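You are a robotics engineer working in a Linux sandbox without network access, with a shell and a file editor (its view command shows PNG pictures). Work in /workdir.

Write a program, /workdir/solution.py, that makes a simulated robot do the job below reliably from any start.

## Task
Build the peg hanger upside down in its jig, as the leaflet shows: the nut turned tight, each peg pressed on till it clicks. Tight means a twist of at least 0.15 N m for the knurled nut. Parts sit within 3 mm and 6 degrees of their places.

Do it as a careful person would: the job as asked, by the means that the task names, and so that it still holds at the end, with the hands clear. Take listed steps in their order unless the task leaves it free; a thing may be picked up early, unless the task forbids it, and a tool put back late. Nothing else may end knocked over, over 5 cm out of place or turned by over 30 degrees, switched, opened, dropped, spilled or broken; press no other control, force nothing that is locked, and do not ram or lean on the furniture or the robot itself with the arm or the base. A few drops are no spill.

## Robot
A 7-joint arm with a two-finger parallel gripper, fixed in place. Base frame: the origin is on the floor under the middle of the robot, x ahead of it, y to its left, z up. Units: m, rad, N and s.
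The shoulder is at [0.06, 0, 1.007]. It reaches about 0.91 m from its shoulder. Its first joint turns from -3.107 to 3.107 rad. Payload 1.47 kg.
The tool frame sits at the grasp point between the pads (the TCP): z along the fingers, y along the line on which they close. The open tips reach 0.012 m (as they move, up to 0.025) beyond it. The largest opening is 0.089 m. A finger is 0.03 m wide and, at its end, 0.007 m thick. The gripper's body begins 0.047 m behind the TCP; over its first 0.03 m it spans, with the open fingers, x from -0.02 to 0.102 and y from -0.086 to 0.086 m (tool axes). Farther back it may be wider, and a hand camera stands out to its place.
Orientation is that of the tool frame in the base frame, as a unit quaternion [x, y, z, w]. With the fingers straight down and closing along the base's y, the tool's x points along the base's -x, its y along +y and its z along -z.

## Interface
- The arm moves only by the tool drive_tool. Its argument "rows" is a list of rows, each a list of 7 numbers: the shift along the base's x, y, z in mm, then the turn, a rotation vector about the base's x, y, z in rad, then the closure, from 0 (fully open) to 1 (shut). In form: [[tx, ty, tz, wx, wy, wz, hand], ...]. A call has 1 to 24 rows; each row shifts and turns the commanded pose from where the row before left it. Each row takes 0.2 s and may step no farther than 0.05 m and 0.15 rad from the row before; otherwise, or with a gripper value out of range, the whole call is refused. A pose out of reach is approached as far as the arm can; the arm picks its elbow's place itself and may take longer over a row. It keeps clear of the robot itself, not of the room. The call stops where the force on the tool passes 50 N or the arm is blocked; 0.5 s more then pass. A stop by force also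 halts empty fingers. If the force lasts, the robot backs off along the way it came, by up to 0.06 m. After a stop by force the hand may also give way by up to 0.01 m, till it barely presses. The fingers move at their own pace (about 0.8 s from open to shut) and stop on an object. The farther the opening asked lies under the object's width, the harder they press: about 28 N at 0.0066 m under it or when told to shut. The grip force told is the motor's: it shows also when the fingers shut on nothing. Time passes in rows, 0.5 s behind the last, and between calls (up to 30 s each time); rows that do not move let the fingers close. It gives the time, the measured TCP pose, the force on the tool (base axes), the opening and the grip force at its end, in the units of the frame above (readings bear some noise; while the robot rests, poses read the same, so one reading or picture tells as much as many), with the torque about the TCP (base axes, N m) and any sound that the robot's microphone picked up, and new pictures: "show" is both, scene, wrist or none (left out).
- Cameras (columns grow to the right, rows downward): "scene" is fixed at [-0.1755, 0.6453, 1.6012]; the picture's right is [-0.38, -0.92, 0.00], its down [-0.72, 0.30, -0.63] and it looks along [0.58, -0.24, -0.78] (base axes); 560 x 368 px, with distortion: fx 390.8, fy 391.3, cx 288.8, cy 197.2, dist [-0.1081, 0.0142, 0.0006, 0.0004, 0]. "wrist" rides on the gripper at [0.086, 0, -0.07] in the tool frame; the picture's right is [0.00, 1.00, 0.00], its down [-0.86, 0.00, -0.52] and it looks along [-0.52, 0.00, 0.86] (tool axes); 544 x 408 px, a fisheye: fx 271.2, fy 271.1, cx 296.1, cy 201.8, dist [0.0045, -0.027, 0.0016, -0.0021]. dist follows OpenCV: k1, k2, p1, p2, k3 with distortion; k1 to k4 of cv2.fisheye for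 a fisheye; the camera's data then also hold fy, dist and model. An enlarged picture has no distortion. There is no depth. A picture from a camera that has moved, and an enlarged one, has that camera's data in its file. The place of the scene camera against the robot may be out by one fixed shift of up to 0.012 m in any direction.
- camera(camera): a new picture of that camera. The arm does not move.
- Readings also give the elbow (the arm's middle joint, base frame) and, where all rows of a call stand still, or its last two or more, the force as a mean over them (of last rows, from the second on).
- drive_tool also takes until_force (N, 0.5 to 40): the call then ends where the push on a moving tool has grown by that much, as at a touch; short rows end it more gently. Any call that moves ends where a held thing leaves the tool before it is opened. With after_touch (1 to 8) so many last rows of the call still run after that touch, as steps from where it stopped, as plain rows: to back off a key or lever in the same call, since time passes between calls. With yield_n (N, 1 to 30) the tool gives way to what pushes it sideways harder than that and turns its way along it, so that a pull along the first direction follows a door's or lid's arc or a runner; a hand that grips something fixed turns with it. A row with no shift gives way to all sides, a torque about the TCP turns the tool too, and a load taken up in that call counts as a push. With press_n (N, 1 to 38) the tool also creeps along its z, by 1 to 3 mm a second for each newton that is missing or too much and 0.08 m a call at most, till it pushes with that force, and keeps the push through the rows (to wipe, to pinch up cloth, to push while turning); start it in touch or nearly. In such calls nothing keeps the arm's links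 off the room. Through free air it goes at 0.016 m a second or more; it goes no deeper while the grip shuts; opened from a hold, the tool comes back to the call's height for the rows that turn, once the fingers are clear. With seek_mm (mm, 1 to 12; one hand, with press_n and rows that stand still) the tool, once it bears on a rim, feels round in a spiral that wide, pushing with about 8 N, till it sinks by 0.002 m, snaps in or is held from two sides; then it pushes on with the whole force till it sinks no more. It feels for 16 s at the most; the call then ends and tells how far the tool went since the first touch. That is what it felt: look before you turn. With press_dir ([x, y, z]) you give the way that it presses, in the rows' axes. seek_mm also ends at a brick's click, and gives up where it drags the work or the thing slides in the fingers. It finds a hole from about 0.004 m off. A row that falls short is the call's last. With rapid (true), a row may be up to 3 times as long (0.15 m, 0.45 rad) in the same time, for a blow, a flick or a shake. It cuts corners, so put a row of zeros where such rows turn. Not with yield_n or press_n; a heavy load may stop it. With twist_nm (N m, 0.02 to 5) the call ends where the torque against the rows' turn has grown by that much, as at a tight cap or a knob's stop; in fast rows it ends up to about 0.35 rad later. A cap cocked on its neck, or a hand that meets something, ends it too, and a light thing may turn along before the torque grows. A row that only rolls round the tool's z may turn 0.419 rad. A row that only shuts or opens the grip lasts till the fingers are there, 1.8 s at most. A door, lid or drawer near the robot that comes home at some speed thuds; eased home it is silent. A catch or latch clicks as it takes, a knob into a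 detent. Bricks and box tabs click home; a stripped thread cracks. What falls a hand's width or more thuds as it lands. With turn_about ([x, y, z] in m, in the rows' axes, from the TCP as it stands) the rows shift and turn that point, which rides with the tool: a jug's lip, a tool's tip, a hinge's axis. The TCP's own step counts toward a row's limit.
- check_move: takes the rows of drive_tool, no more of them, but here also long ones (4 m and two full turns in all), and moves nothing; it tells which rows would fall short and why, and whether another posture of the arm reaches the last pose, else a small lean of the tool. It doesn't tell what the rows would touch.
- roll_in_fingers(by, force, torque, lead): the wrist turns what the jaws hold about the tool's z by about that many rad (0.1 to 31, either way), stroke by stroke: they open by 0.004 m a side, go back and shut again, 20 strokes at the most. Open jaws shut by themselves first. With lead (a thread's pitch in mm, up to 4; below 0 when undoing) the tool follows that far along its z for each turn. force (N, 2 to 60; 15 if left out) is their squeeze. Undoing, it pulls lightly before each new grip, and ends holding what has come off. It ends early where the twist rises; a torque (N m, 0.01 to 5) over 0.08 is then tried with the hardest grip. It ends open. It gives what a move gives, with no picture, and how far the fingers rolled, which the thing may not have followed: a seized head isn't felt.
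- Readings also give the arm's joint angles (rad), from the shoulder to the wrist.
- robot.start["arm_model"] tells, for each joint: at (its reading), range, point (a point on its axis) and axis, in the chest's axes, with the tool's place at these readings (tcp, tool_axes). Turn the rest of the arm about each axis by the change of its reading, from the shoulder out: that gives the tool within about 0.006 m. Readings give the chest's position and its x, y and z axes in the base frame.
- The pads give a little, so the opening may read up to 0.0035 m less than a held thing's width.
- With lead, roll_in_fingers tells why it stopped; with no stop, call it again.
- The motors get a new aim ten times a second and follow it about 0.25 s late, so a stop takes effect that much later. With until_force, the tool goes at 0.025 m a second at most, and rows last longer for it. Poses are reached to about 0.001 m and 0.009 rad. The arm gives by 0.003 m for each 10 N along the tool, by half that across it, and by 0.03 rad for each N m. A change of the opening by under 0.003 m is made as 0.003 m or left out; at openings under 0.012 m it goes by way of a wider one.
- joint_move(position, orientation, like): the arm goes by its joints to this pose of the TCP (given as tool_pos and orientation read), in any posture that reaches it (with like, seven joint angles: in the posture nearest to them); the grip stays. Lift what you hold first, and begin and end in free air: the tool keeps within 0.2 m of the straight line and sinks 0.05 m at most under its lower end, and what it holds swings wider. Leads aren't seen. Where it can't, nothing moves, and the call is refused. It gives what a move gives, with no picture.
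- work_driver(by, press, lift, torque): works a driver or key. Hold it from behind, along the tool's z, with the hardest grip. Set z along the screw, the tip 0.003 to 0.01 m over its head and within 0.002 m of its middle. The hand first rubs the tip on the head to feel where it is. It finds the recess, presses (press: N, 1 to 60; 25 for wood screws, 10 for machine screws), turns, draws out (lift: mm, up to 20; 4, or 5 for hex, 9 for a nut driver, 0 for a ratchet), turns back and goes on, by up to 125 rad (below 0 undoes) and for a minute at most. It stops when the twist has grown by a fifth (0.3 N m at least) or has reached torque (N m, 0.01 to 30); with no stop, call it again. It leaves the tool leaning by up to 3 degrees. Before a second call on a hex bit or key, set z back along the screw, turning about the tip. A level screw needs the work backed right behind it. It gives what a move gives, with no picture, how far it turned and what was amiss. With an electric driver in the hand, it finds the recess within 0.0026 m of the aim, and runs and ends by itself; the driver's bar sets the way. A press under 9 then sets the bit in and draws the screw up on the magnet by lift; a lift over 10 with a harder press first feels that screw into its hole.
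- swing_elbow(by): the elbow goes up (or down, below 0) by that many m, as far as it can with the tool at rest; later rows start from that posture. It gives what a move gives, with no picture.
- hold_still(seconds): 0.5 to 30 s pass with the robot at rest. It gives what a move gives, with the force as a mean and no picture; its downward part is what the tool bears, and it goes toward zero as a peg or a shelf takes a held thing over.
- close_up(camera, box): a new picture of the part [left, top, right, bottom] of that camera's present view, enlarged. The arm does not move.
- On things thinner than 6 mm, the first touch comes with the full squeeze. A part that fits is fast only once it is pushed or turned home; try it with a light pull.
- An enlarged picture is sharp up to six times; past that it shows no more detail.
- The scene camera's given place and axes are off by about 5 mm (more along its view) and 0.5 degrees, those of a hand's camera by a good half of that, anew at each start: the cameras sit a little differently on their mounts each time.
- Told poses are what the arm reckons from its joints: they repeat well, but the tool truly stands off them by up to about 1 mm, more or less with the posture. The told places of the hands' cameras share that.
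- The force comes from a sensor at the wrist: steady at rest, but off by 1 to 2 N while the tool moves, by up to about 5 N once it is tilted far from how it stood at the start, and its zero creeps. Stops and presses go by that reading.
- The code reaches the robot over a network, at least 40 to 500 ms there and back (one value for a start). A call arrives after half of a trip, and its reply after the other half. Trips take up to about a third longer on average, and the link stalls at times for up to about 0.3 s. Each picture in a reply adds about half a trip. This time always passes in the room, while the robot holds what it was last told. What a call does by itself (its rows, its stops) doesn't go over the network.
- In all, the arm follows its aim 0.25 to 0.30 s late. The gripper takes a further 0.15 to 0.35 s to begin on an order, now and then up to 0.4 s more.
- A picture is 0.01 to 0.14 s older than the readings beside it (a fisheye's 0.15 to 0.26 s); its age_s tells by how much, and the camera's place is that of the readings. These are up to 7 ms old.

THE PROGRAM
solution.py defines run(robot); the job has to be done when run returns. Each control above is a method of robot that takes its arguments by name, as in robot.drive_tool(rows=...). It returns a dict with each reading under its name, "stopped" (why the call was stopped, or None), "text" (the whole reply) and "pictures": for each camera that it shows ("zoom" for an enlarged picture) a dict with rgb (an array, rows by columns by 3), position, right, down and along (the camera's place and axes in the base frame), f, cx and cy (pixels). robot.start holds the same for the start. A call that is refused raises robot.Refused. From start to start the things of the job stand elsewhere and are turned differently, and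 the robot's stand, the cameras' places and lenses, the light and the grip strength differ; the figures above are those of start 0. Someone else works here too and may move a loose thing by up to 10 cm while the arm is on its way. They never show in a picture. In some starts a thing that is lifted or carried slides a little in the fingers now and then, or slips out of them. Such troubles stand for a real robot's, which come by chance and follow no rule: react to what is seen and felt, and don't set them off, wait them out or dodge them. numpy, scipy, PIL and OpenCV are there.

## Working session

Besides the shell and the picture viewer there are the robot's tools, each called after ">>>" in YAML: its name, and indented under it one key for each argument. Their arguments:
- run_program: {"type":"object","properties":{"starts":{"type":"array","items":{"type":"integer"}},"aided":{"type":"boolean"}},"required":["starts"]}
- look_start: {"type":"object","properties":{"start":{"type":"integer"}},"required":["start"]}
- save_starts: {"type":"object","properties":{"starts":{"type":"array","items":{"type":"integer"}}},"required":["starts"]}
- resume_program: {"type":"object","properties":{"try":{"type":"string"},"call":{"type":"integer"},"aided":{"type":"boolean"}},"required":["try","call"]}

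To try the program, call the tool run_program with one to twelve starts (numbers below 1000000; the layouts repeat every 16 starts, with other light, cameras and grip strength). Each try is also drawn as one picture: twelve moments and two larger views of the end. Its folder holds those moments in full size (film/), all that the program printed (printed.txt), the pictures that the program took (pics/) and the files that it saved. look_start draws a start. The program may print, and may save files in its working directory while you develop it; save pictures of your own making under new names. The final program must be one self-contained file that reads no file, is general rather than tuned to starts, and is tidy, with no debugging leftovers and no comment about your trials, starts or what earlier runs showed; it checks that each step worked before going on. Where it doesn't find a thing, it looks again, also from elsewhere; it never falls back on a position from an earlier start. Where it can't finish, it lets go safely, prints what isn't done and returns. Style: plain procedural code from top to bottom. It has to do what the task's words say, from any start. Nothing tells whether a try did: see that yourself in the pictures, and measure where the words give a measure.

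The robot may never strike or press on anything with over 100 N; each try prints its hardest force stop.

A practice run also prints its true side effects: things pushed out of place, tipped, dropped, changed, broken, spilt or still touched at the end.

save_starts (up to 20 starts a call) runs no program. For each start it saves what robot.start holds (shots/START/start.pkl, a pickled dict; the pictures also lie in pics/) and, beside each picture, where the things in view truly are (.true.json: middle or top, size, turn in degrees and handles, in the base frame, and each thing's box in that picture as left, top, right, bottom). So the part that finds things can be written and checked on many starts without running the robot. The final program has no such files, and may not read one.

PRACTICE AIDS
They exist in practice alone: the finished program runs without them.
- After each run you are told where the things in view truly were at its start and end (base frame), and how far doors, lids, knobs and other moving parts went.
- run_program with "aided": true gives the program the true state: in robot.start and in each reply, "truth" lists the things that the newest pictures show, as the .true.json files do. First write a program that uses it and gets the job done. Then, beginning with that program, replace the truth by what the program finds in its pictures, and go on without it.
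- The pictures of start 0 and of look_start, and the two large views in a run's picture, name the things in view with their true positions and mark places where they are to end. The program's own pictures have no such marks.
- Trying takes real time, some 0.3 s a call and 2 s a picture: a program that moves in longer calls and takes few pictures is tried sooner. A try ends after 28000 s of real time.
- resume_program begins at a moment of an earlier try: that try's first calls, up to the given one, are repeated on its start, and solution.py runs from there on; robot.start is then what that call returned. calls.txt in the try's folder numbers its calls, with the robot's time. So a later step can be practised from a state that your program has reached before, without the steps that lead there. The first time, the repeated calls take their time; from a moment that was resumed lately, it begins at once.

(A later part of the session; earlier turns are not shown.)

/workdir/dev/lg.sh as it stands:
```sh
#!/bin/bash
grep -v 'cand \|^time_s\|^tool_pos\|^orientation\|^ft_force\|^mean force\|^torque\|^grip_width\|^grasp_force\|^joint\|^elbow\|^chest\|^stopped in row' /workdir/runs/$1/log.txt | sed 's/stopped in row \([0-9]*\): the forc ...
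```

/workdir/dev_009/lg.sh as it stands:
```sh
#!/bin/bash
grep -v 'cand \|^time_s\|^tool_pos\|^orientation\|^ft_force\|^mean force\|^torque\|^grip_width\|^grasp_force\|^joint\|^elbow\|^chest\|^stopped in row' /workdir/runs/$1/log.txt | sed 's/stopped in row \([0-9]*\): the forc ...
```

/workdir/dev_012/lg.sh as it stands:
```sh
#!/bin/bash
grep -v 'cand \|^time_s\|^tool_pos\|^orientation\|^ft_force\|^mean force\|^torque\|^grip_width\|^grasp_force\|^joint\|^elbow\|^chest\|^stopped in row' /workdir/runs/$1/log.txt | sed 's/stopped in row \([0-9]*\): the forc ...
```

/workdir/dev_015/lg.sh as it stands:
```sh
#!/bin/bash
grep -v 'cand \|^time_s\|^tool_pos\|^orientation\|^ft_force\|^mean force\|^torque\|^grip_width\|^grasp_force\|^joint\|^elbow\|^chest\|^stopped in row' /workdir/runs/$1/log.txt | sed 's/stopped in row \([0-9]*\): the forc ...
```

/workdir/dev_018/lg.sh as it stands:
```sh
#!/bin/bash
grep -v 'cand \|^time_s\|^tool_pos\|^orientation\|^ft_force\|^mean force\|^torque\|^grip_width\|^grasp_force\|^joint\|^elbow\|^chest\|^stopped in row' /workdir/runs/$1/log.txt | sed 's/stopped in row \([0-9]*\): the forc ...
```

>>> run_program:
  starts: [64,65,66,67,68,69,70,71,72,73,74,75]

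```text
start 64: the program ran to its end; ended at 782 s after 346 calls; force stops 0; side effects: none; picture: runs/018_start64/film.png
truly, at the start (base frame, m): slotted hub middle [0.643, 0.364, 0.777], turned -45.0 degrees; curved hanger arm middle [0.321, 0.725, 0.772], turned -58.0 degrees; curved hanger arm middle [0.296, 0.7, 0.772], turned -58.0 degrees; curved hanger arm middle [0.271, 0.675, 0.772], turned -58.0 degrees; curved hanger arm middle [0.247, 0.651, 0.772], turned -58.0 degrees; curved hanger arm middle [0.222, 0.626, 0.772], turned -58.0 degrees; curved hanger arm middle [0.197, 0.601, 0.772], turned -58.0 degrees; curved hanger arm middle [0.172, 0.576, 0.772], turned -58.0 degrees; curved hanger arm middle [0.148, 0.552, 0.772], turned -58.0 degrees; clamp disc middle [0.712, 0.295, 0.769], turned -45.0 degrees; clothes peg middle [0.514, 0.281, 0.796], turned -45.0 degrees; clothes peg middle [0.549, 0.245, 0.796], turned -45.0 degrees; clothes peg middle [0.585, 0.21, 0.796], turned -45.0 degrees; clothes peg middle [0.62, 0.175, 0.796], turned -45.0 degrees; clothes peg middle [0.465, 0.231, 0.796], turned -45.0 degrees; clothes peg middle [0.5, 0.196, 0.796], turned -45.0 degrees
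truly, at the end (base frame, m): slotted hub middle [0.413, 0.449, 0.836], turned -46.0 degrees; curved hanger arm middle [0.339, 0.438, 0.835], turned 178.0 degrees; curved hanger arm middle [0.353, 0.493, 0.835], turned 135.0 degrees; curved hanger arm middle [0.401, 0.522, 0.835], turned 90.0 degrees; curved hanger arm middle [0.457, 0.509, 0.835], turned 45.0 degrees; curved hanger arm middle [0.487, 0.46, 0.835], turned 0.0 degrees; curved hanger arm middle [0.474, 0.404, 0.835], turned -46.0 degrees; curved hanger arm middle [0.425, 0.375, 0.835], turned -90.0 degrees; curved hanger arm middle [0.369, 0.388, 0.835], turned -136.0 degrees; clamp disc middle [0.413, 0.449, 0.846], turned -2.0 degrees; clothes peg middle [0.31, 0.518, 0.873], turned -46.0 degrees; clothes peg middle [0.438, 0.327, 0.873], turned -90.0 degrees; clothes peg middle [0.291, 0.427, 0.873], turned -1.0 degrees; clothes peg middle [0.343, 0.345, 0.873], turned 44.0 degrees; clothes peg middle [0.482, 0.552, 0.873], turned 45.0 degrees; clothes peg middle [0.535, 0.473, 0.873], turned 1.0 degrees
The hanger is built.

start 65: the program ran to its end; ended at 561 s after 207 calls; force stops 0; side effects: none; picture: runs/018_start65/film.png
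truly, at the start (base frame, m): slotted hub middle [0.713, 0.223, 0.777], turned -45.0 degrees; curved hanger arm middle [0.392, 0.583, 0.772], turned -58.0 degrees; curved hanger arm middle [0.367, 0.559, 0.772], turned -58.0 degrees; curved hanger arm middle [0.342, 0.534, 0.772], turned -58.0 degrees; curved hanger arm middle [0.317, 0.509, 0.772], turned -58.0 degrees; curved hanger arm middle [0.293, 0.484, 0.772], turned -58.0 degrees; curved hanger arm middle [0.268, 0.46, 0.772], turned -58.0 degrees; curved hanger arm middle [0.243, 0.435, 0.772], turned -58.0 degrees; curved hanger arm middle [0.218, 0.41, 0.772], turned -58.0 degrees; clamp disc middle [0.783, 0.153, 0.769], turned -45.0 degrees; clothes peg middle [0.585, 0.139, 0.796], turned -45.0 degrees; clothes peg middle [0.62, 0.104, 0.796], turned -45.0 degrees; clothes peg middle [0.655, 0.069, 0.796], turned -45.0 degrees; clothes peg middle [0.691, 0.033, 0.796], turned -45.0 degrees; clothes peg middle [0.535, 0.09, 0.796], turned -45.0 degrees; clothes peg middle [0.571, 0.054, 0.796], turned -45.0 degrees
truly, at the end (base frame, m): slotted hub middle [0.566, 0.2, 0.782], turned 62.0 degrees; curved hanger arm middle [0.348, 0.595, 0.772], turned -60.0 degrees; curved hanger arm middle [0.323, 0.571, 0.772], turned -60.0 degrees; curved hanger arm middle [0.297, 0.548, 0.772], turned -60.0 degrees; curved hanger arm middle [0.272, 0.524, 0.772], turned -60.0 degrees; curved hanger arm middle [0.246, 0.5, 0.772], turned -60.0 degrees; curved hanger arm middle [0.22, 0.476, 0.772], turned -60.0 degrees; curved hanger arm middle [0.195, 0.452, 0.772], turned -60.0 degrees; curved hanger arm middle [0.169, 0.429, 0.772], turned -60.0 degrees; clamp disc middle [0.724, 0.151, 0.769], turned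 -47.0 degrees; clothes peg middle [0.525, 0.144, 0.796], turned -47.0 degrees; clothes peg middle [0.559, 0.108, 0.796], turned -47.0 degrees; clothes peg middle [0.593, 0.071, 0.796], turned -47.0 degrees; clothes peg middle [0.628, 0.034, 0.796], turned -47.0 degrees; clothes peg middle [0.474, 0.097, 0.796], turned -47.0 degrees; clothes peg middle [0.508, 0.06, 0.796], turned -47.0 degrees
hub: the hub is not where it was
hub: the hub has slid too far in the fingers
hub: the arm did not get there (stopped in row 16: the arm was blocked; the commanded pose is now the measured one)
hub: the arm did not get there (stopped in row 18: the arm was blocked; the commanded pose is now the measured one)
hub: the arm did not get there (stopped in row 8: the arm was blocked (hand on something outside); the commanded pose is now the measured one)
hub: the arm did not get there (it fell short)
hub: the arm did not get there (stopped in row 9: the arm was blocked (hand on something outside); the commanded pose is now the measured one)
hub: the arm did not get there (stopped in row 18: the arm was blocked (hand on something outside); the commanded pose is now the measured one)
hub: the arm did not get there (stopped in row 19: the arm was blocked (hand on something outside); the commanded pose is now the measured one)
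Stopped, as hub went wrong again and again. Not done: hub, arm 1, arm 2, arm 3, arm 4, arm 5, arm 6, arm 7, arm 8, clamp disc, nut, peg 5, peg 4, peg 6, peg 3, peg 7, peg 2, peg 8, peg 1.

start 66: the program ran to its end; ended at 718 s after 346 calls; force stops 0; side effects: none; picture: runs/018_start66/film.png
truly, at the start (base frame, m): slotted hub middle [0.643, 0.364, 0.777], turned -45.0 degrees; curved hanger arm middle [0.321, 0.725, 0.772], turned -58.0 degrees; curved hanger arm middle [0.296, 0.7, 0.772], turned -58.0 degrees; curved hanger arm middle [0.271, 0.675, 0.772], turned -58.0 degrees; curved hanger arm middle [0.247, 0.651, 0.772], turned -58.0 degrees; curved hanger arm middle [0.222, 0.626, 0.772], turned -58.0 degrees; curved hanger arm middle [0.197, 0.601, 0.772], turned -58.0 degrees; curved hanger arm middle [0.172, 0.576, 0.772], turned -58.0 degrees; curved hanger arm middle [0.148, 0.552, 0.772], turned -58.0 degrees; clamp disc middle [0.712, 0.295, 0.769], turned -45.0 degrees; clothes peg middle [0.514, 0.281, 0.796], turned -45.0 degrees; clothes peg middle [0.549, 0.245, 0.796], turned -45.0 degrees; clothes peg middle [0.585, 0.21, 0.796], turned -45.0 degrees; clothes peg middle [0.62, 0.175, 0.796], turned -45.0 degrees; clothes peg middle [0.465, 0.231, 0.796], turned -45.0 degrees; clothes peg middle [0.5, 0.196, 0.796], turned -45.0 degrees
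truly, at the end (base frame, m): slotted hub middle [0.413, 0.448, 0.836], turned -46.0 degrees; curved hanger arm middle [0.339, 0.438, 0.835], turned 179.0 degrees; curved hanger arm middle [0.354, 0.494, 0.835], turned 133.0 degrees; curved hanger arm middle [0.403, 0.522, 0.835], turned 89.0 degrees; curved hanger arm middle [0.459, 0.508, 0.835], turned 43.0 degrees; curved hanger arm middle [0.487, 0.459, 0.835], turned -1.0 degrees; curved hanger arm middle [0.473, 0.403, 0.835], turned -46.0 degrees; curved hanger arm middle [0.424, 0.375, 0.835], turned -91.0 degrees; curved hanger arm middle [0.369, 0.388, 0.835], turned -136.0 degrees; clamp disc middle [0.414, 0.449, 0.846], turned -1.0 degrees; clothes peg middle [0.312, 0.521, 0.873], turned -48.0 degrees; clothes peg middle [0.437, 0.326, 0.873], turned -90.0 degrees; clothes peg middle [0.291, 0.426, 0.873], turned -2.0 degrees; clothes peg middle [0.344, 0.346, 0.873], turned 44.0 degrees; clothes peg middle [0.485, 0.55, 0.873], turned 43.0 degrees; clothes peg middle [0.536, 0.471, 0.873], turned -2.0 degrees
The hanger is built.

start 67: the program ran to its end; ended at 681 s after 334 calls; force stops 0; side effects: none; picture: runs/018_start67/film.png
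truly, at the start (base frame, m): slotted hub middle [0.678, 0.258, 0.777], turned -45.0 degrees; curved hanger arm middle [0.356, 0.619, 0.772], turned -58.0 degrees; curved hanger arm middle [0.331, 0.594, 0.772], turned -58.0 degrees; curved hanger arm middle [0.307, 0.569, 0.772], turned -58.0 degrees; curved hanger arm middle [0.282, 0.545, 0.772], turned -58.0 degrees; curved hanger arm middle [0.257, 0.52, 0.772], turned -58.0 degrees; curved hanger arm middle [0.232, 0.495, 0.772], turned -58.0 degrees; curved hanger arm middle [0.208, 0.47, 0.772], turned -58.0 degrees; curved hanger arm middle [0.183, 0.446, 0.772], turned -58.0 degrees; clamp disc middle [0.747, 0.189, 0.769], turned -45.0 degrees; clothes peg middle [0.549, 0.175, 0.796], turned -45.0 degrees; clothes peg middle [0.585, 0.139, 0.796], turned -45.0 degrees; clothes peg middle [0.62, 0.104, 0.796], turned -45.0 degrees; clothes peg middle [0.655, 0.069, 0.796], turned -45.0 degrees; clothes peg middle [0.5, 0.125, 0.796], turned -45.0 degrees; clothes peg middle [0.535, 0.09, 0.796], turned -45.0 degrees
truly, at the end (base frame, m): slotted hub middle [0.449, 0.342, 0.836], turned -45.0 degrees; curved hanger arm middle [0.375, 0.33, 0.835], turned 179.0 degrees; curved hanger arm middle [0.388, 0.386, 0.835], turned 135.0 degrees; curved hanger arm middle [0.437, 0.416, 0.835], turned 90.0 degrees; curved hanger arm middle [0.492, 0.403, 0.835], turned 45.0 degrees; curved hanger arm middle [0.522, 0.354, 0.835], turned 0.0 degrees; curved hanger arm middle [0.509, 0.298, 0.835], turned -45.0 degrees; curved hanger arm middle [0.461, 0.269, 0.835], turned -90.0 degrees; curved hanger arm middle [0.405, 0.282, 0.835], turned -135.0 degrees; clamp disc middle [0.449, 0.343, 0.846], turned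 2.0 degrees; clothes peg middle [0.553, 0.273, 0.873], turned -45.0 degrees; clothes peg middle [0.345, 0.411, 0.873], turned -46.0 degrees; clothes peg middle [0.326, 0.318, 0.873], turned -2.0 degrees; clothes peg middle [0.38, 0.238, 0.873], turned -135.0 degrees; clothes peg middle [0.517, 0.446, 0.873], turned 45.0 degrees; clothes peg middle [0.57, 0.367, 0.873], turned 0.0 degrees
The hanger is built.

start 68: the program ran to its end; ended at 853 s after 344 calls; force stops 0; side effects: none; picture: runs/018_start68/film.png
truly, at the start (base frame, m): slotted hub middle [0.678, 0.329, 0.777], turned -45.0 degrees; curved hanger arm middle [0.356, 0.69, 0.772], turned -58.0 degrees; curved hanger arm middle [0.331, 0.665, 0.772], turned -58.0 degrees; curved hanger arm middle [0.307, 0.64, 0.772], turned -58.0 degrees; curved hanger arm middle [0.282, 0.615, 0.772], turned -58.0 degrees; curved hanger arm middle [0.257, 0.591, 0.772], turned -58.0 degrees; curved hanger arm middle [0.232, 0.566, 0.772], turned -58.0 degrees; curved hanger arm middle [0.208, 0.541, 0.772], turned -58.0 degrees; curved hanger arm middle [0.183, 0.516, 0.772], turned -58.0 degrees; clamp disc middle [0.747, 0.26, 0.769], turned -45.0 degrees; clothes peg middle [0.549, 0.245, 0.796], turned -45.0 degrees; clothes peg middle [0.585, 0.21, 0.796], turned -45.0 degrees; clothes peg middle [0.62, 0.175, 0.796], turned -45.0 degrees; clothes peg middle [0.655, 0.139, 0.796], turned -45.0 degrees; clothes peg middle [0.5, 0.196, 0.796], turned -45.0 degrees; clothes peg middle [0.535, 0.161, 0.796], turned -45.0 degrees
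truly, at the end (base frame, m): slotted hub middle [0.448, 0.414, 0.836], turned -46.0 degrees; curved hanger arm middle [0.374, 0.403, 0.835], turned 178.0 degrees; curved hanger arm middle [0.388, 0.458, 0.835], turned 135.0 degrees; curved hanger arm middle [0.436, 0.488, 0.835], turned 90.0 degrees; curved hanger arm middle [0.492, 0.474, 0.835], turned 45.0 degrees; curved hanger arm middle [0.522, 0.426, 0.835], turned 0.0 degrees; curved hanger arm middle [0.508, 0.37, 0.835], turned -46.0 degrees; curved hanger arm middle [0.459, 0.34, 0.835], turned -91.0 degrees; curved hanger arm middle [0.403, 0.354, 0.835], turned -136.0 degrees; clamp disc middle [0.448, 0.414, 0.846], turned 2.0 degrees; clothes peg middle [0.551, 0.344, 0.873], turned -45.0 degrees; clothes peg middle [0.472, 0.292, 0.873], turned -90.0 degrees; clothes peg middle [0.325, 0.391, 0.873], turned -2.0 degrees; clothes peg middle [0.378, 0.311, 0.873], turned 44.0 degrees; clothes peg middle [0.516, 0.518, 0.873], turned 45.0 degrees; clothes peg middle [0.57, 0.439, 0.873], turned 0.0 degrees
The hanger is built.

start 69: the program ran to its end; ended at 754 s after 344 calls; force stops 0; side effects: none; picture: runs/018_start69/film.png
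truly, at the start (base frame, m): slotted hub middle [0.562, -0.197, 0.777], turned -90.0 degrees; curved hanger arm middle [0.589, 0.286, 0.772], turned -103.0 degrees; curved hanger arm middle [0.554, 0.286, 0.772], turned -103.0 degrees; curved hanger arm middle [0.519, 0.286, 0.772], turned -103.0 degrees; curved hanger arm middle [0.484, 0.286, 0.772], turned -103.0 degrees; curved hanger arm middle [0.449, 0.286, 0.772], turned -103.0 degrees; curved hanger arm middle [0.414, 0.286, 0.772], turned -103.0 degrees; curved hanger arm middle [0.379, 0.286, 0.772], turned -103.0 degrees; curved hanger arm middle [0.344, 0.286, 0.772], turned -103.0 degrees; clamp disc middle [0.562, -0.295, 0.769], turned -90.0 degrees; clothes peg middle [0.412, -0.165, 0.796], turned -90.0 degrees; clothes peg middle [0.412, -0.215, 0.796], turned -90.0 degrees; clothes peg middle [0.412, -0.265, 0.796], turned -90.0 degrees; clothes peg middle [0.412, -0.315, 0.796], turned -90.0 degrees; clothes peg middle [0.342, -0.165, 0.796], turned -90.0 degrees; clothes peg middle [0.342, -0.215, 0.796], turned -90.0 degrees
truly, at the end (base frame, m): slotted hub middle [0.459, 0.026, 0.836], turned -90.0 degrees; curved hanger arm middle [0.398, 0.07, 0.835], turned 134.0 degrees; curved hanger arm middle [0.447, 0.099, 0.835], turned 89.0 degrees; curved hanger arm middle [0.503, 0.086, 0.835], turned 45.0 degrees; curved hanger arm middle [0.533, 0.038, 0.835], turned 0.0 degrees; curved hanger arm middle [0.52, -0.018, 0.835], turned -45.0 degrees; curved hanger arm middle [0.471, -0.048, 0.835], turned -90.0 degrees; curved hanger arm middle [0.416, -0.035, 0.835], turned -135.0 degrees; curved hanger arm middle [0.385, 0.013, 0.835], turned 180.0 degrees; clamp disc middle [0.459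, 0.025, 0.846], turned -41.0 degrees; clothes peg middle [0.484, -0.096, 0.873], turned -89.0 degrees; clothes peg middle [0.435, 0.148, 0.873], turned -90.0 degrees; clothes peg middle [0.355, 0.095, 0.873], turned -45.0 degrees; clothes peg middle [0.337, 0.0, 0.873], turned 1.0 degrees; clothes peg middle [0.581, 0.051, 0.873], turned 0.0 degrees; clothes peg middle [0.563, -0.043, 0.873], turned -45.0 degrees
hub: the hub is not where it was
The hanger is built.

start 70: the program ran to its end; ended at 1455 s after 673 calls; force stops 2, the hardest at 50 N; side effects: none; picture: runs/018_start70/film.png
truly, at the start (base frame, m): slotted hub middle [0.562, -0.197, 0.777], turned -90.0 degrees; curved hanger arm middle [0.589, 0.286, 0.772], turned -103.0 degrees; curved hanger arm middle [0.554, 0.286, 0.772], turned -103.0 degrees; curved hanger arm middle [0.519, 0.286, 0.772], turned -103.0 degrees; curved hanger arm middle [0.484, 0.286, 0.772], turned -103.0 degrees; curved hanger arm middle [0.449, 0.286, 0.772], turned -103.0 degrees; curved hanger arm middle [0.414, 0.286, 0.772], turned -103.0 degrees; curved hanger arm middle [0.379, 0.286, 0.772], turned -103.0 degrees; curved hanger arm middle [0.344, 0.286, 0.772], turned -103.0 degrees; clamp disc middle [0.562, -0.295, 0.769], turned -90.0 degrees; clothes peg middle [0.412, -0.165, 0.796], turned -90.0 degrees; clothes peg middle [0.412, -0.215, 0.796], turned -90.0 degrees; clothes peg middle [0.412, -0.265, 0.796], turned -90.0 degrees; clothes peg middle [0.412, -0.315, 0.796], turned -90.0 degrees; clothes peg middle [0.342, -0.165, 0.796], turned -90.0 degrees; clothes peg middle [0.342, -0.215, 0.796], turned -90.0 degrees
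truly, at the end (base frame, m): slotted hub middle [0.459, 0.026, 0.836], turned -2.0 degrees; curved hanger arm middle [0.4, 0.071, 0.835], turned 133.0 degrees; curved hanger arm middle [0.45, 0.1, 0.835], turned 88.0 degrees; curved hanger arm middle [0.505, 0.085, 0.835], turned 42.0 degrees; curved hanger arm middle [0.534, 0.035, 0.835], turned -2.0 degrees; curved hanger arm middle [0.519, -0.02, 0.835], turned -47.0 degrees; curved hanger arm middle [0.469, -0.048, 0.835], turned -91.0 degrees; curved hanger arm middle [0.414, -0.034, 0.835], turned -137.0 degrees; curved hanger arm middle [0.385, 0.016, 0.835], turned 177.0 degrees; clamp disc middle [0.459, 0.026, 0.846], turned -44.0 degrees; clothes peg middle [0.481, -0.097, 0.873], turned -92.0 degrees; clothes peg middle [0.438, 0.148, 0.873], turned -92.0 degrees; clothes peg middle [0.382, -0.117, 0.796], turned -72.0 degrees; clothes peg middle [0.357, 0.098, 0.873], turned -47.0 degrees; clothes peg middle [0.582, 0.046, 0.873], turned -2.0 degrees; clothes peg middle [0.561, -0.046, 0.873], turned -47.0 degrees
hub: the hub slipped out of the fingers
peg 8: the peg slipped out of the fingers
peg 1: the fingers met something on the way to the peg
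peg 1: the fingers met something on the way to the peg
peg 1: the fingers met something on the way to the peg
peg 1: the fingers met something on the way to the peg
peg 1: the fingers met something on the way to the peg
peg 1: the fingers met something on the way to the peg
peg 1: the fingers met something on the way to the peg
peg 1: the fingers met something on the way to the peg
peg 1: the fingers met something on the way to the peg
Stopped, as peg 1 went wrong again and again. Not done: peg 1.

start 71: the program ran to its end; ended at 684 s after 337 calls; force stops 0; side effects: none; picture: runs/018_start71/film.png
truly, at the start (base frame, m): slotted hub middle [0.572, 0.293, 0.777], turned -45.0 degrees; curved hanger arm middle [0.25, 0.654, 0.772], turned -58.0 degrees; curved hanger arm middle [0.225, 0.629, 0.772], turned -58.0 degrees; curved hanger arm middle [0.201, 0.605, 0.772], turned -58.0 degrees; curved hanger arm middle [0.176, 0.58, 0.772], turned -58.0 degrees; curved hanger arm middle [0.151, 0.555, 0.772], turned -58.0 degrees; curved hanger arm middle [0.126, 0.53, 0.772], turned -58.0 degrees; curved hanger arm middle [0.102, 0.506, 0.772], turned -58.0 degrees; curved hanger arm middle [0.077, 0.481, 0.772], turned -58.0 degrees; clamp disc middle [0.641, 0.224, 0.769], turned -45.0 degrees; clothes peg middle [0.443, 0.21, 0.796], turned -45.0 degrees; clothes peg middle [0.479, 0.175, 0.796], turned -45.0 degrees; clothes peg middle [0.514, 0.139, 0.796], turned -45.0 degrees; clothes peg middle [0.549, 0.104, 0.796], turned -45.0 degrees; clothes peg middle [0.394, 0.161, 0.796], turned -45.0 degrees; clothes peg middle [0.429, 0.125, 0.796], turned -45.0 degrees
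truly, at the end (base frame, m): slotted hub middle [0.343, 0.378, 0.836], turned -46.0 degrees; curved hanger arm middle [0.269, 0.367, 0.835], turned 179.0 degrees; curved hanger arm middle [0.283, 0.423, 0.835], turned 133.0 degrees; curved hanger arm middle [0.332, 0.452, 0.835], turned 89.0 degrees; curved hanger arm middle [0.388, 0.438, 0.835], turned 44.0 degrees; curved hanger arm middle [0.417, 0.388, 0.835], turned -1.0 degrees; curved hanger arm middle [0.403, 0.333, 0.835], turned -46.0 degrees; curved hanger arm middle [0.353, 0.304, 0.835], turned -92.0 degrees; curved hanger arm middle [0.297, 0.319, 0.835], turned -138.0 degrees; clamp disc middle [0.343, 0.377, 0.846], turned 1.0 degrees; clothes peg middle [0.446, 0.307, 0.873], turned -45.0 degrees; clothes peg middle [0.365, 0.255, 0.873], turned -92.0 degrees; clothes peg middle [0.221, 0.356, 0.873], turned -1.0 degrees; clothes peg middle [0.269, 0.277, 0.873], turned 42.0 degrees; clothes peg middle [0.413, 0.48, 0.873], turned 44.0 degrees; clothes peg middle [0.465, 0.4, 0.873], turned -1.0 degrees
The hanger is built.

start 72: the program ran to its end; ended at 788 s after 342 calls; force stops 1, the hardest at 50 N; side effects: none; picture: runs/018_start72/film.png
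truly, at the start (base frame, m): slotted hub middle [0.562, -0.197, 0.777], turned -90.0 degrees; curved hanger arm middle [0.589, 0.286, 0.772], turned -103.0 degrees; curved hanger arm middle [0.554, 0.286, 0.772], turned -103.0 degrees; curved hanger arm middle [0.519, 0.286, 0.772], turned -103.0 degrees; curved hanger arm middle [0.484, 0.286, 0.772], turned -103.0 degrees; curved hanger arm middle [0.449, 0.286, 0.772], turned -103.0 degrees; curved hanger arm middle [0.414, 0.286, 0.772], turned -103.0 degrees; curved hanger arm middle [0.379, 0.286, 0.772], turned -103.0 degrees; curved hanger arm middle [0.344, 0.286, 0.772], turned -103.0 degrees; clamp disc middle [0.562, -0.295, 0.769], turned -90.0 degrees; clothes peg middle [0.412, -0.165, 0.796], turned -90.0 degrees; clothes peg middle [0.412, -0.215, 0.796], turned -90.0 degrees; clothes peg middle [0.412, -0.265, 0.796], turned -90.0 degrees; clothes peg middle [0.412, -0.315, 0.796], turned -90.0 degrees; clothes peg middle [0.342, -0.165, 0.796], turned -90.0 degrees; clothes peg middle [0.342, -0.215, 0.796], turned -90.0 degrees
truly, at the end (base frame, m): slotted hub middle [0.459, 0.025, 0.836], turned -88.0 degrees; curved hanger arm middle [0.397, 0.066, 0.835], turned 137.0 degrees; curved hanger arm middle [0.444, 0.098, 0.835], turned 93.0 degrees; curved hanger arm middle [0.5, 0.087, 0.835], turned 48.0 degrees; curved hanger arm middle [0.532, 0.04, 0.835], turned 2.0 degrees; curved hanger arm middle [0.521, -0.016, 0.835], turned -43.0 degrees; curved hanger arm middle [0.474, -0.048, 0.835], turned -88.0 degrees; curved hanger arm middle [0.417, -0.037, 0.835], turned -134.0 degrees; curved hanger arm middle [0.385, 0.011, 0.835], turned -179.0 degrees; clamp disc middle [0.459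, 0.025, 0.846], turned -43.0 degrees; clothes peg middle [0.488, -0.096, 0.873], turned -87.0 degrees; clothes peg middle [0.429, 0.146, 0.874], turned -87.0 degrees; clothes peg middle [0.353, 0.09, 0.873], turned -43.0 degrees; clothes peg middle [0.336, -0.003, 0.873], turned 1.0 degrees; clothes peg middle [0.58, 0.054, 0.873], turned 2.0 degrees; clothes peg middle [0.565, -0.04, 0.873], turned -43.0 degrees
The hanger is built.

start 73: the program ran to its end; ended at 723 s after 335 calls; force stops 0; side effects: none; picture: runs/018_start73/film.png
truly, at the start (base frame, m): slotted hub middle [0.607, 0.258, 0.777], turned -45.0 degrees; curved hanger arm middle [0.285, 0.619, 0.772], turned -58.0 degrees; curved hanger arm middle [0.261, 0.594, 0.772], turned -58.0 degrees; curved hanger arm middle [0.236, 0.569, 0.772], turned -58.0 degrees; curved hanger arm middle [0.211, 0.545, 0.772], turned -58.0 degrees; curved hanger arm middle [0.186, 0.52, 0.772], turned -58.0 degrees; curved hanger arm middle [0.162, 0.495, 0.772], turned -58.0 degrees; curved hanger arm middle [0.137, 0.47, 0.772], turned -58.0 degrees; curved hanger arm middle [0.112, 0.446, 0.772], turned -58.0 degrees; clamp disc middle [0.677, 0.189, 0.769], turned -45.0 degrees; clothes peg middle [0.479, 0.175, 0.796], turned -45.0 degrees; clothes peg middle [0.514, 0.139, 0.796], turned -45.0 degrees; clothes peg middle [0.549, 0.104, 0.796], turned -45.0 degrees; clothes peg middle [0.585, 0.069, 0.796], turned -45.0 degrees; clothes peg middle [0.429, 0.125, 0.796], turned -45.0 degrees; clothes peg middle [0.465, 0.09, 0.796], turned -45.0 degrees
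truly, at the end (base frame, m): slotted hub middle [0.378, 0.342, 0.836], turned -47.0 degrees; curved hanger arm middle [0.304, 0.333, 0.835], turned 177.0 degrees; curved hanger arm middle [0.32, 0.389, 0.835], turned 132.0 degrees; curved hanger arm middle [0.369, 0.417, 0.835], turned 88.0 degrees; curved hanger arm middle [0.424, 0.401, 0.835], turned 43.0 degrees; curved hanger arm middle [0.452, 0.351, 0.835], turned -2.0 degrees; curved hanger arm middle [0.437, 0.297, 0.835], turned -47.0 degrees; curved hanger arm middle [0.387, 0.268, 0.835], turned -92.0 degrees; curved hanger arm middle [0.331, 0.284, 0.835], turned -139.0 degrees; clamp disc middle [0.379, 0.342, 0.846], turned 1.0 degrees; clothes peg middle [0.479, 0.27, 0.873], turned -46.0 degrees; clothes peg middle [0.278, 0.416, 0.873], turned -48.0 degrees; clothes peg middle [0.256, 0.323, 0.873], turned -2.0 degrees; clothes peg middle [0.303, 0.242, 0.873], turned -140.0 degrees; clothes peg middle [0.451, 0.443, 0.873], turned 43.0 degrees; clothes peg middle [0.501, 0.363, 0.873], turned -2.0 degrees
The hanger is built.

start 74: the program ran to its end; ended at 775 s after 337 calls; force stops 0; side effects: none; picture: runs/018_start74/film.png
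truly, at the start (base frame, m): slotted hub middle [0.607, 0.329, 0.777], turned -45.0 degrees; curved hanger arm middle [0.285, 0.69, 0.772], turned -58.0 degrees; curved hanger arm middle [0.261, 0.665, 0.772], turned -58.0 degrees; curved hanger arm middle [0.236, 0.64, 0.772], turned -58.0 degrees; curved hanger arm middle [0.211, 0.615, 0.772], turned -58.0 degrees; curved hanger arm middle [0.186, 0.591, 0.772], turned -58.0 degrees; curved hanger arm middle [0.162, 0.566, 0.772], turned -58.0 degrees; curved hanger arm middle [0.137, 0.541, 0.772], turned -58.0 degrees; curved hanger arm middle [0.112, 0.516, 0.772], turned -58.0 degrees; clamp disc middle [0.677, 0.26, 0.769], turned -45.0 degrees; clothes peg middle [0.479, 0.245, 0.796], turned -45.0 degrees; clothes peg middle [0.514, 0.21, 0.796], turned -45.0 degrees; clothes peg middle [0.549, 0.175, 0.796], turned -45.0 degrees; clothes peg middle [0.585, 0.139, 0.796], turned -45.0 degrees; clothes peg middle [0.429, 0.196, 0.796], turned -45.0 degrees; clothes peg middle [0.465, 0.161, 0.796], turned -45.0 degrees
truly, at the end (base frame, m): slotted hub middle [0.378, 0.413, 0.836], turned -45.0 degrees; curved hanger arm middle [0.304, 0.401, 0.835], turned 180.0 degrees; curved hanger arm middle [0.317, 0.458, 0.835], turned 133.0 degrees; curved hanger arm middle [0.365, 0.487, 0.835], turned 91.0 degrees; curved hanger arm middle [0.421, 0.474, 0.835], turned 45.0 degrees; curved hanger arm middle [0.451, 0.426, 0.835], turned 1.0 degrees; curved hanger arm middle [0.439, 0.37, 0.835], turned -44.0 degrees; curved hanger arm middle [0.391, 0.34, 0.835], turned -89.0 degrees; curved hanger arm middle [0.335, 0.352, 0.835], turned -134.0 degrees; clamp disc middle [0.378, 0.413, 0.846], turned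 2.0 degrees; clothes peg middle [0.275, 0.484, 0.873], turned -46.0 degrees; clothes peg middle [0.404, 0.292, 0.873], turned -89.0 degrees; clothes peg middle [0.256, 0.388, 0.873], turned -1.0 degrees; clothes peg middle [0.311, 0.309, 0.873], turned 45.0 degrees; clothes peg middle [0.446, 0.518, 0.873], turned 45.0 degrees; clothes peg middle [0.499, 0.44, 0.873], turned 1.0 degrees
The hanger is built.

start 75: the program ran to its end; ended at 665 s after 343 calls; force stops 0; side effects: none; picture: runs/018_start75/film.png
truly, at the start (base frame, m): slotted hub middle [0.572, 0.293, 0.777], turned -45.0 degrees; curved hanger arm middle [0.25, 0.654, 0.772], turned -58.0 degrees; curved hanger arm middle [0.225, 0.629, 0.772], turned -58.0 degrees; curved hanger arm middle [0.201, 0.605, 0.772], turned -58.0 degrees; curved hanger arm middle [0.176, 0.58, 0.772], turned -58.0 degrees; curved hanger arm middle [0.151, 0.555, 0.772], turned -58.0 degrees; curved hanger arm middle [0.126, 0.53, 0.772], turned -58.0 degrees; curved hanger arm middle [0.102, 0.506, 0.772], turned -58.0 degrees; curved hanger arm middle [0.077, 0.481, 0.772], turned -58.0 degrees; clamp disc middle [0.641, 0.224, 0.769], turned -45.0 degrees; clothes peg middle [0.443, 0.21, 0.796], turned -45.0 degrees; clothes peg middle [0.479, 0.175, 0.796], turned -45.0 degrees; clothes peg middle [0.514, 0.139, 0.796], turned -45.0 degrees; clothes peg middle [0.549, 0.104, 0.796], turned -45.0 degrees; clothes peg middle [0.394, 0.161, 0.796], turned -45.0 degrees; clothes peg middle [0.429, 0.125, 0.796], turned -45.0 degrees
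truly, at the end (base frame, m): slotted hub middle [0.343, 0.378, 0.836], turned -42.0 degrees; curved hanger arm middle [0.27, 0.363, 0.835], turned -178.0 degrees; curved hanger arm middle [0.281, 0.419, 0.835], turned 137.0 degrees; curved hanger arm middle [0.328, 0.451, 0.835], turned 92.0 degrees; curved hanger arm middle [0.384, 0.441, 0.835], turned 47.0 degrees; curved hanger arm middle [0.416, 0.393, 0.835], turned 2.0 degrees; curved hanger arm middle [0.406, 0.338, 0.835], turned -42.0 degrees; curved hanger arm middle [0.36, 0.305, 0.835], turned -86.0 degrees; curved hanger arm middle [0.303, 0.315, 0.835], turned -132.0 degrees; clamp disc middle [0.344, 0.378, 0.846], turned 9.0 degrees; clothes peg middle [0.451, 0.315, 0.873], turned -42.0 degrees; clothes peg middle [0.377, 0.258, 0.873], turned -86.0 degrees; clothes peg middle [0.223, 0.348, 0.873], turned 2.0 degrees; clothes peg middle [0.281, 0.271, 0.873], turned 48.0 degrees; clothes peg middle [0.408, 0.485, 0.873], turned 47.0 degrees; clothes peg middle [0.464, 0.408, 0.873], turned 2.0 degrees
The hanger is built.
```

```bash
cd /workdir; dev/lg.sh 018_start65 260 | head -70
```

```text
[ 0.0|v0] == finding the jig 0
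[ 7.1|v1] first hook [485.85 308.72 814.79]
[ 9.9|v2] hook 0.82 [484.75 306.73 819.49] 136.39 mount [-0. 0. -0.] [-0.22 -0.26 -0. ]
[ 13.4|v3] hook 0.9 [484.59 307.78 819.95] 135.91 mount [-0.34 -1.12 0. ] [-0.26 -0.2 0.02]
[ 17.0|v4] hook 0.93 [484.89 307.42 820.05] 134.9 mount [ 0.12 -0.39 0.05] [-0.21 -0.28 1.13]
[ 20.8|v5] hook 0.83 [484.52 307.59 819.8 ] 136.58 mount [-0.17 -1.54 0.64] [-0.55 -0.33 0.02]
[ 24.4|v6] hook 0.91 [484.39 307.85 819.53] 136.31 mount [-1.02 -2.12 0.91] [-0.62 0.02 -0.45]
[ 24.4|v6] == finding the parts 0
[ 31.8|v7] survey [('hub', 713.0, 222.0, 45), ('disc', 782.0, 153.0, 0), ('nut', 689.0, 127.0, -3), ('peg', 691.0, 33.0, 137), ('peg', 642.0, -17.0, 136), ('peg', 606.0, 18.0, 134), ('peg', 656.0, 68.0, 130), ('peg', 571.0, 54.0, 132), ('peg', 535.0, 89.0, 137
[ 45.5|v8] survey [('arm', 388.0, 581.0, -43), ('arm', 289.0, 482.0, -43), ('arm', 314.0, 507.0, -43), ('arm', 363.0, 557.0, -43), ('arm', 265.0, 457.0, -43), ('arm', 216.0, 408.0, -43), ('arm', 339.0, 532.0, -43), ('arm', 240.0, 432.0, -43)]
[ 45.5|v8] == hub 0
[ 52.6|v9] close look hub 0.0 -0.04 [-4.54 5.21 0.01 0. 0. 64.65]
[ 52.6|v9] !! hub the hub is not where it was
[ 52.6|v9] == hub 1
[ 58.9|v10] survey [('hub', 645.0, 246.0, 43), ('disc', 783.0, 153.0, 0), ('nut', 690.0, 127.0, 3), ('peg', 656.0, 67.0, 136), ('peg', 585.0, 138.0, 133), ('peg', 620.0, 103.0, 133)]
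[ 64.0|v11] close look hub 0.77 1.0 [ 0.72 1.35 -0.61 -0.02 0. 0.04]
[ 64.0|v11] grip hub room 12.8 lean 0.0 True 26.0 [ 0. 0. 17.5]
[ 69.5|v11] gripped 25.6 28.5 [0.2 0.2 0.1]
[ 72.0|v12] hold 0.24 [ -0.12 -0.03 -10.16 0.01 1.72 -0.36] slid 0.84 [-2.02 -0.79 0.54 0.07 29.14 0.58] opening 25.6
[ 72.0|v12] !! hub the hub has slid too far in the fingers
[ 72.0|v12] == hub 2
[ 72.0|v12] places -133.59 -133.59
[ 93.1|v12] put aside hub [210. 50. 8.] [ 0.34 -0.81 0.37 0.03 -0.4 0.24] tilt 0.0 gap 10.87 roll -1.43 [0.426, 0.967, -0.494, 1.187, 0.904, 1.381, 0.894] [ 0.4 -0.5 0.5]
[ 101.6|v12] REPLY ['heard: thud'] [0.5, 0.1, 0.1]
[ 102.6|v13] survey [('disc', 783.0, 153.0, 0), ('nut', 690.0, 127.0, -1), ('peg', 571.0, 52.0, 134), ('peg', 692.0, 32.0, 137), ('peg', 656.0, 67.0, 136), ('peg', 535.0, 88.0, 132), ('peg', 621.0, 103.0, 135), ('peg', 585.0, 138.0, 134)]
[ 102.6|v13] spots [(185.0, 14.0, 6933)]
[ 119.1|v16] STRAY hub [628.0, 190.0, 787.0] 0.77 (array([182.28, 15.4 , 27.36]), array([ 0.1 , 0.55, -0.83]))
[ 135.2|v16] REPLY ['stopped in row 16: the arm was blocked; the commanded pose is now the measured one'] [1.0, -0.9, -1.7]
[ 135.2|v16] MISS [ 49.6 14.67 162.47] stopped in row 16: the arm was blocked; the commanded pose is now the measured one
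[ 135.2|v16] !! hub the arm did not get there (stopped in row 16: the arm was blocked; the commanded pose is now the measured one)
[ 135.2|v16] == hub 3
[ 145.2|v17] survey [('nut', 690.0, 127.0, 0), ('peg', 656.0, 67.0, 137), ('peg', 607.0, 17.0, 137), ('peg', 620.0, 103.0, 134), ('peg', 571.0, 53.0, 134), ('peg', 535.0, 88.0, 133), ('peg', 585.0, 138.0, 135)]
[ 145.2|v17] spots [(185.0, 15.0, 7721)]
[ 160.0|v20] STRAY hub [629.0, 191.0, 787.0] 0.85 (array([181.65, 15.21, 28.46]), array([ 0.47, 0.33, -0.82]))
[ 172.9|v20] REPLY ['stopped in row 18: the arm was blocked; the commanded pose is now the measured one'] [0.3, -0.8, -1.8]
[ 172.9|v20] MISS [ 49.8 16.48 160.28] stopped in row 18: the arm was blocked; the commanded pose is now the measured one
[ 172.9|v20] !! hub the arm did not get there (stopped in row 18: the arm was blocked; the commanded pose is now the measured one)
[ 172.9|v20] == hub 4
[ 177.2|v20] UNTANGLED [0.393, -0.202, -0.023, 2.039, -0.005, 1.306, 0.005] [-0.35 -0.03 0.17]
[ 180.6|v21] survey [('nut', 690.0, 128.0, 1), ('peg', 656.0, 68.0, 137), ('peg', 607.0, 18.0, 138), ('peg', 572.0, 53.0, 136), ('peg', 536.0, 89.0, 133), ('peg', 620.0, 104.0, 134), ('peg', 585.0, 139.0, 133)]
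[ 180.6|v21] spots [(185.0, 15.0, 7757)]
[ 195.1|v24] STRAY hub [629.0, 191.0, 787.0] 0.77 (array([182.11, 15.51, 26.69]), array([-0.08, -0.56, -0.83]))
[ 212.8|v25] survey [('disc', 782.0, 153.0, 0), ('nut', 689.0, 127.0, 1), ('peg', 691.0, 33.0, 137), ('peg', 642.0, -17.0, 136), ('peg', 656.0, 68.0, 132), ('peg', 606.0, 18.0, 134), ('peg', 535.0, 88.0, 137), ('peg', 570.0, 53.0, 133), ('peg', 584.0, 138.0, 1
[ 212.8|v25] spots [(183.0, 15.0, 5839)]
[ 229.4|v28] STRAY hub [627.0, 192.0, 787.0] 0.68 (array([181.96, 15.29, 27.7 ]), array([ 0.58, 0.01, -0.82]))
[ 245.1|v29] survey [('arm', 389.0, 581.0, -43), ('arm', 315.0, 506.0, -43), ('arm', 290.0, 481.0, -43), ('arm', 364.0, 556.0, -43), ('arm', 217.0, 407.0, -43), ('arm', 266.0, 456.0, -43), ('arm', 241.0, 432.0, -43), ('arm', 340.0, 531.0, -43)]
[ 245.1|v29] spots [(-330.0, -124.0, 685), (-287.0, -125.0, 491)]
[ 258.8|v32] STRAY hub [191.0, 416.0, 787.0] 0.33 (array([-310.53, -144.54, 99.33]), array([ 0.04, -0.88, 0.48]))
[ 275.6|v35] STRAY hub [160.0, 447.0, 787.0] 0.35 (array([-295.27, -127.6 , 20.06]), array([ 0.66, -0.59, -0.46]))
[ 292.5|v36] survey []
[ 292.5|v36] spots [(-229.0, -128.0, 341)]
[ 302.6|v39] STRAY hub [230.0, 374.0, 787.0] 0.31 (array([-278.81, -137.44, 24.31]), array([-0.55, -0.83, 0.05]))
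[ 313.2|v40] survey [('arm', 265.0, 459.0, -43), ('arm', 240.0, 434.0, -43), ('arm', 289.0, 484.0, -43), ('arm', 314.0, 508.0, -43), ('arm', 216.0, 409.0, -43)]
[ 313.2|v40] spots []
[ 318.4|v41] survey [('arm', 389.0, 581.0, -43), ('arm', 291.0, 483.0, -43), ('arm', 364.0, 557.0, -43), ('arm', 340.0, 532.0, -43), ('arm', 315.0, 507.0, -43)]
[ 318.4|v41] spots []
[ 326.2|v42] survey [('disc', 784.0, 153.0, 0), ('nut', 690.0, 126.0, -11)]
[ 326.2|v42] spots []
[ 329.6|v43] survey [('disc', 782.0, 152.0, 0), ('nut', 689.0, 127.0, 22), ('peg', 655.0, 67.0, 139), ('peg', 690.0, 33.0, 134), ('peg', 621.0, 102.0, 134), ('peg', 593.0, 129.0, 135), ('peg', 605.0, 117.0, 134), ('peg', 605.0, 18.0, 138), ('peg', 641.0, -17.0
[ 329.6|v43] spots []
[ 346.1|v43] REPLY ['hardest press of base, trunk or arm so far: 54 N', 'stopped in row 8: the arm was blocked (hand on something outside); the commanded pose is now the measured one'] [0.7, -0.4, -1.6]
[ 346.1|v43] MISS [ 64.94 -22.61 200.77] stopped in row 8: the arm was blocked (hand on something outside); the commanded pose is now the measured one
[ 346.1|v43] !! hub the arm did not get there (stopped in row 8: the arm was blocked (hand on something outside); the commanded pose is now the measured one)
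[ 346.1|v43] == hub 5
[ 347.0|v43] REPLY ['hardest press of base, trunk or arm so far: 54 N'] [0.5, -0.5, -1.6]
[ 349.9|v43] REPLY ['hardest press of base, trunk or arm so far: 54 N'] [0.3, -1.1, -0.7]
[ 350.7|v43] REPLY ['hardest press of base, trunk or arm so far: 54 N'] [0.3, -1.0, -0.8]
[ 352.1|v43] REPLY ['hardest press of base, trunk or arm so far: 54 N'] [0.4, -1.0, -0.8]
[ 352.1|v43] MISS [-94.35 -73.09 -35.23] None
[ 352.1|v43] !! hub the arm did not get there (it fell short)
```

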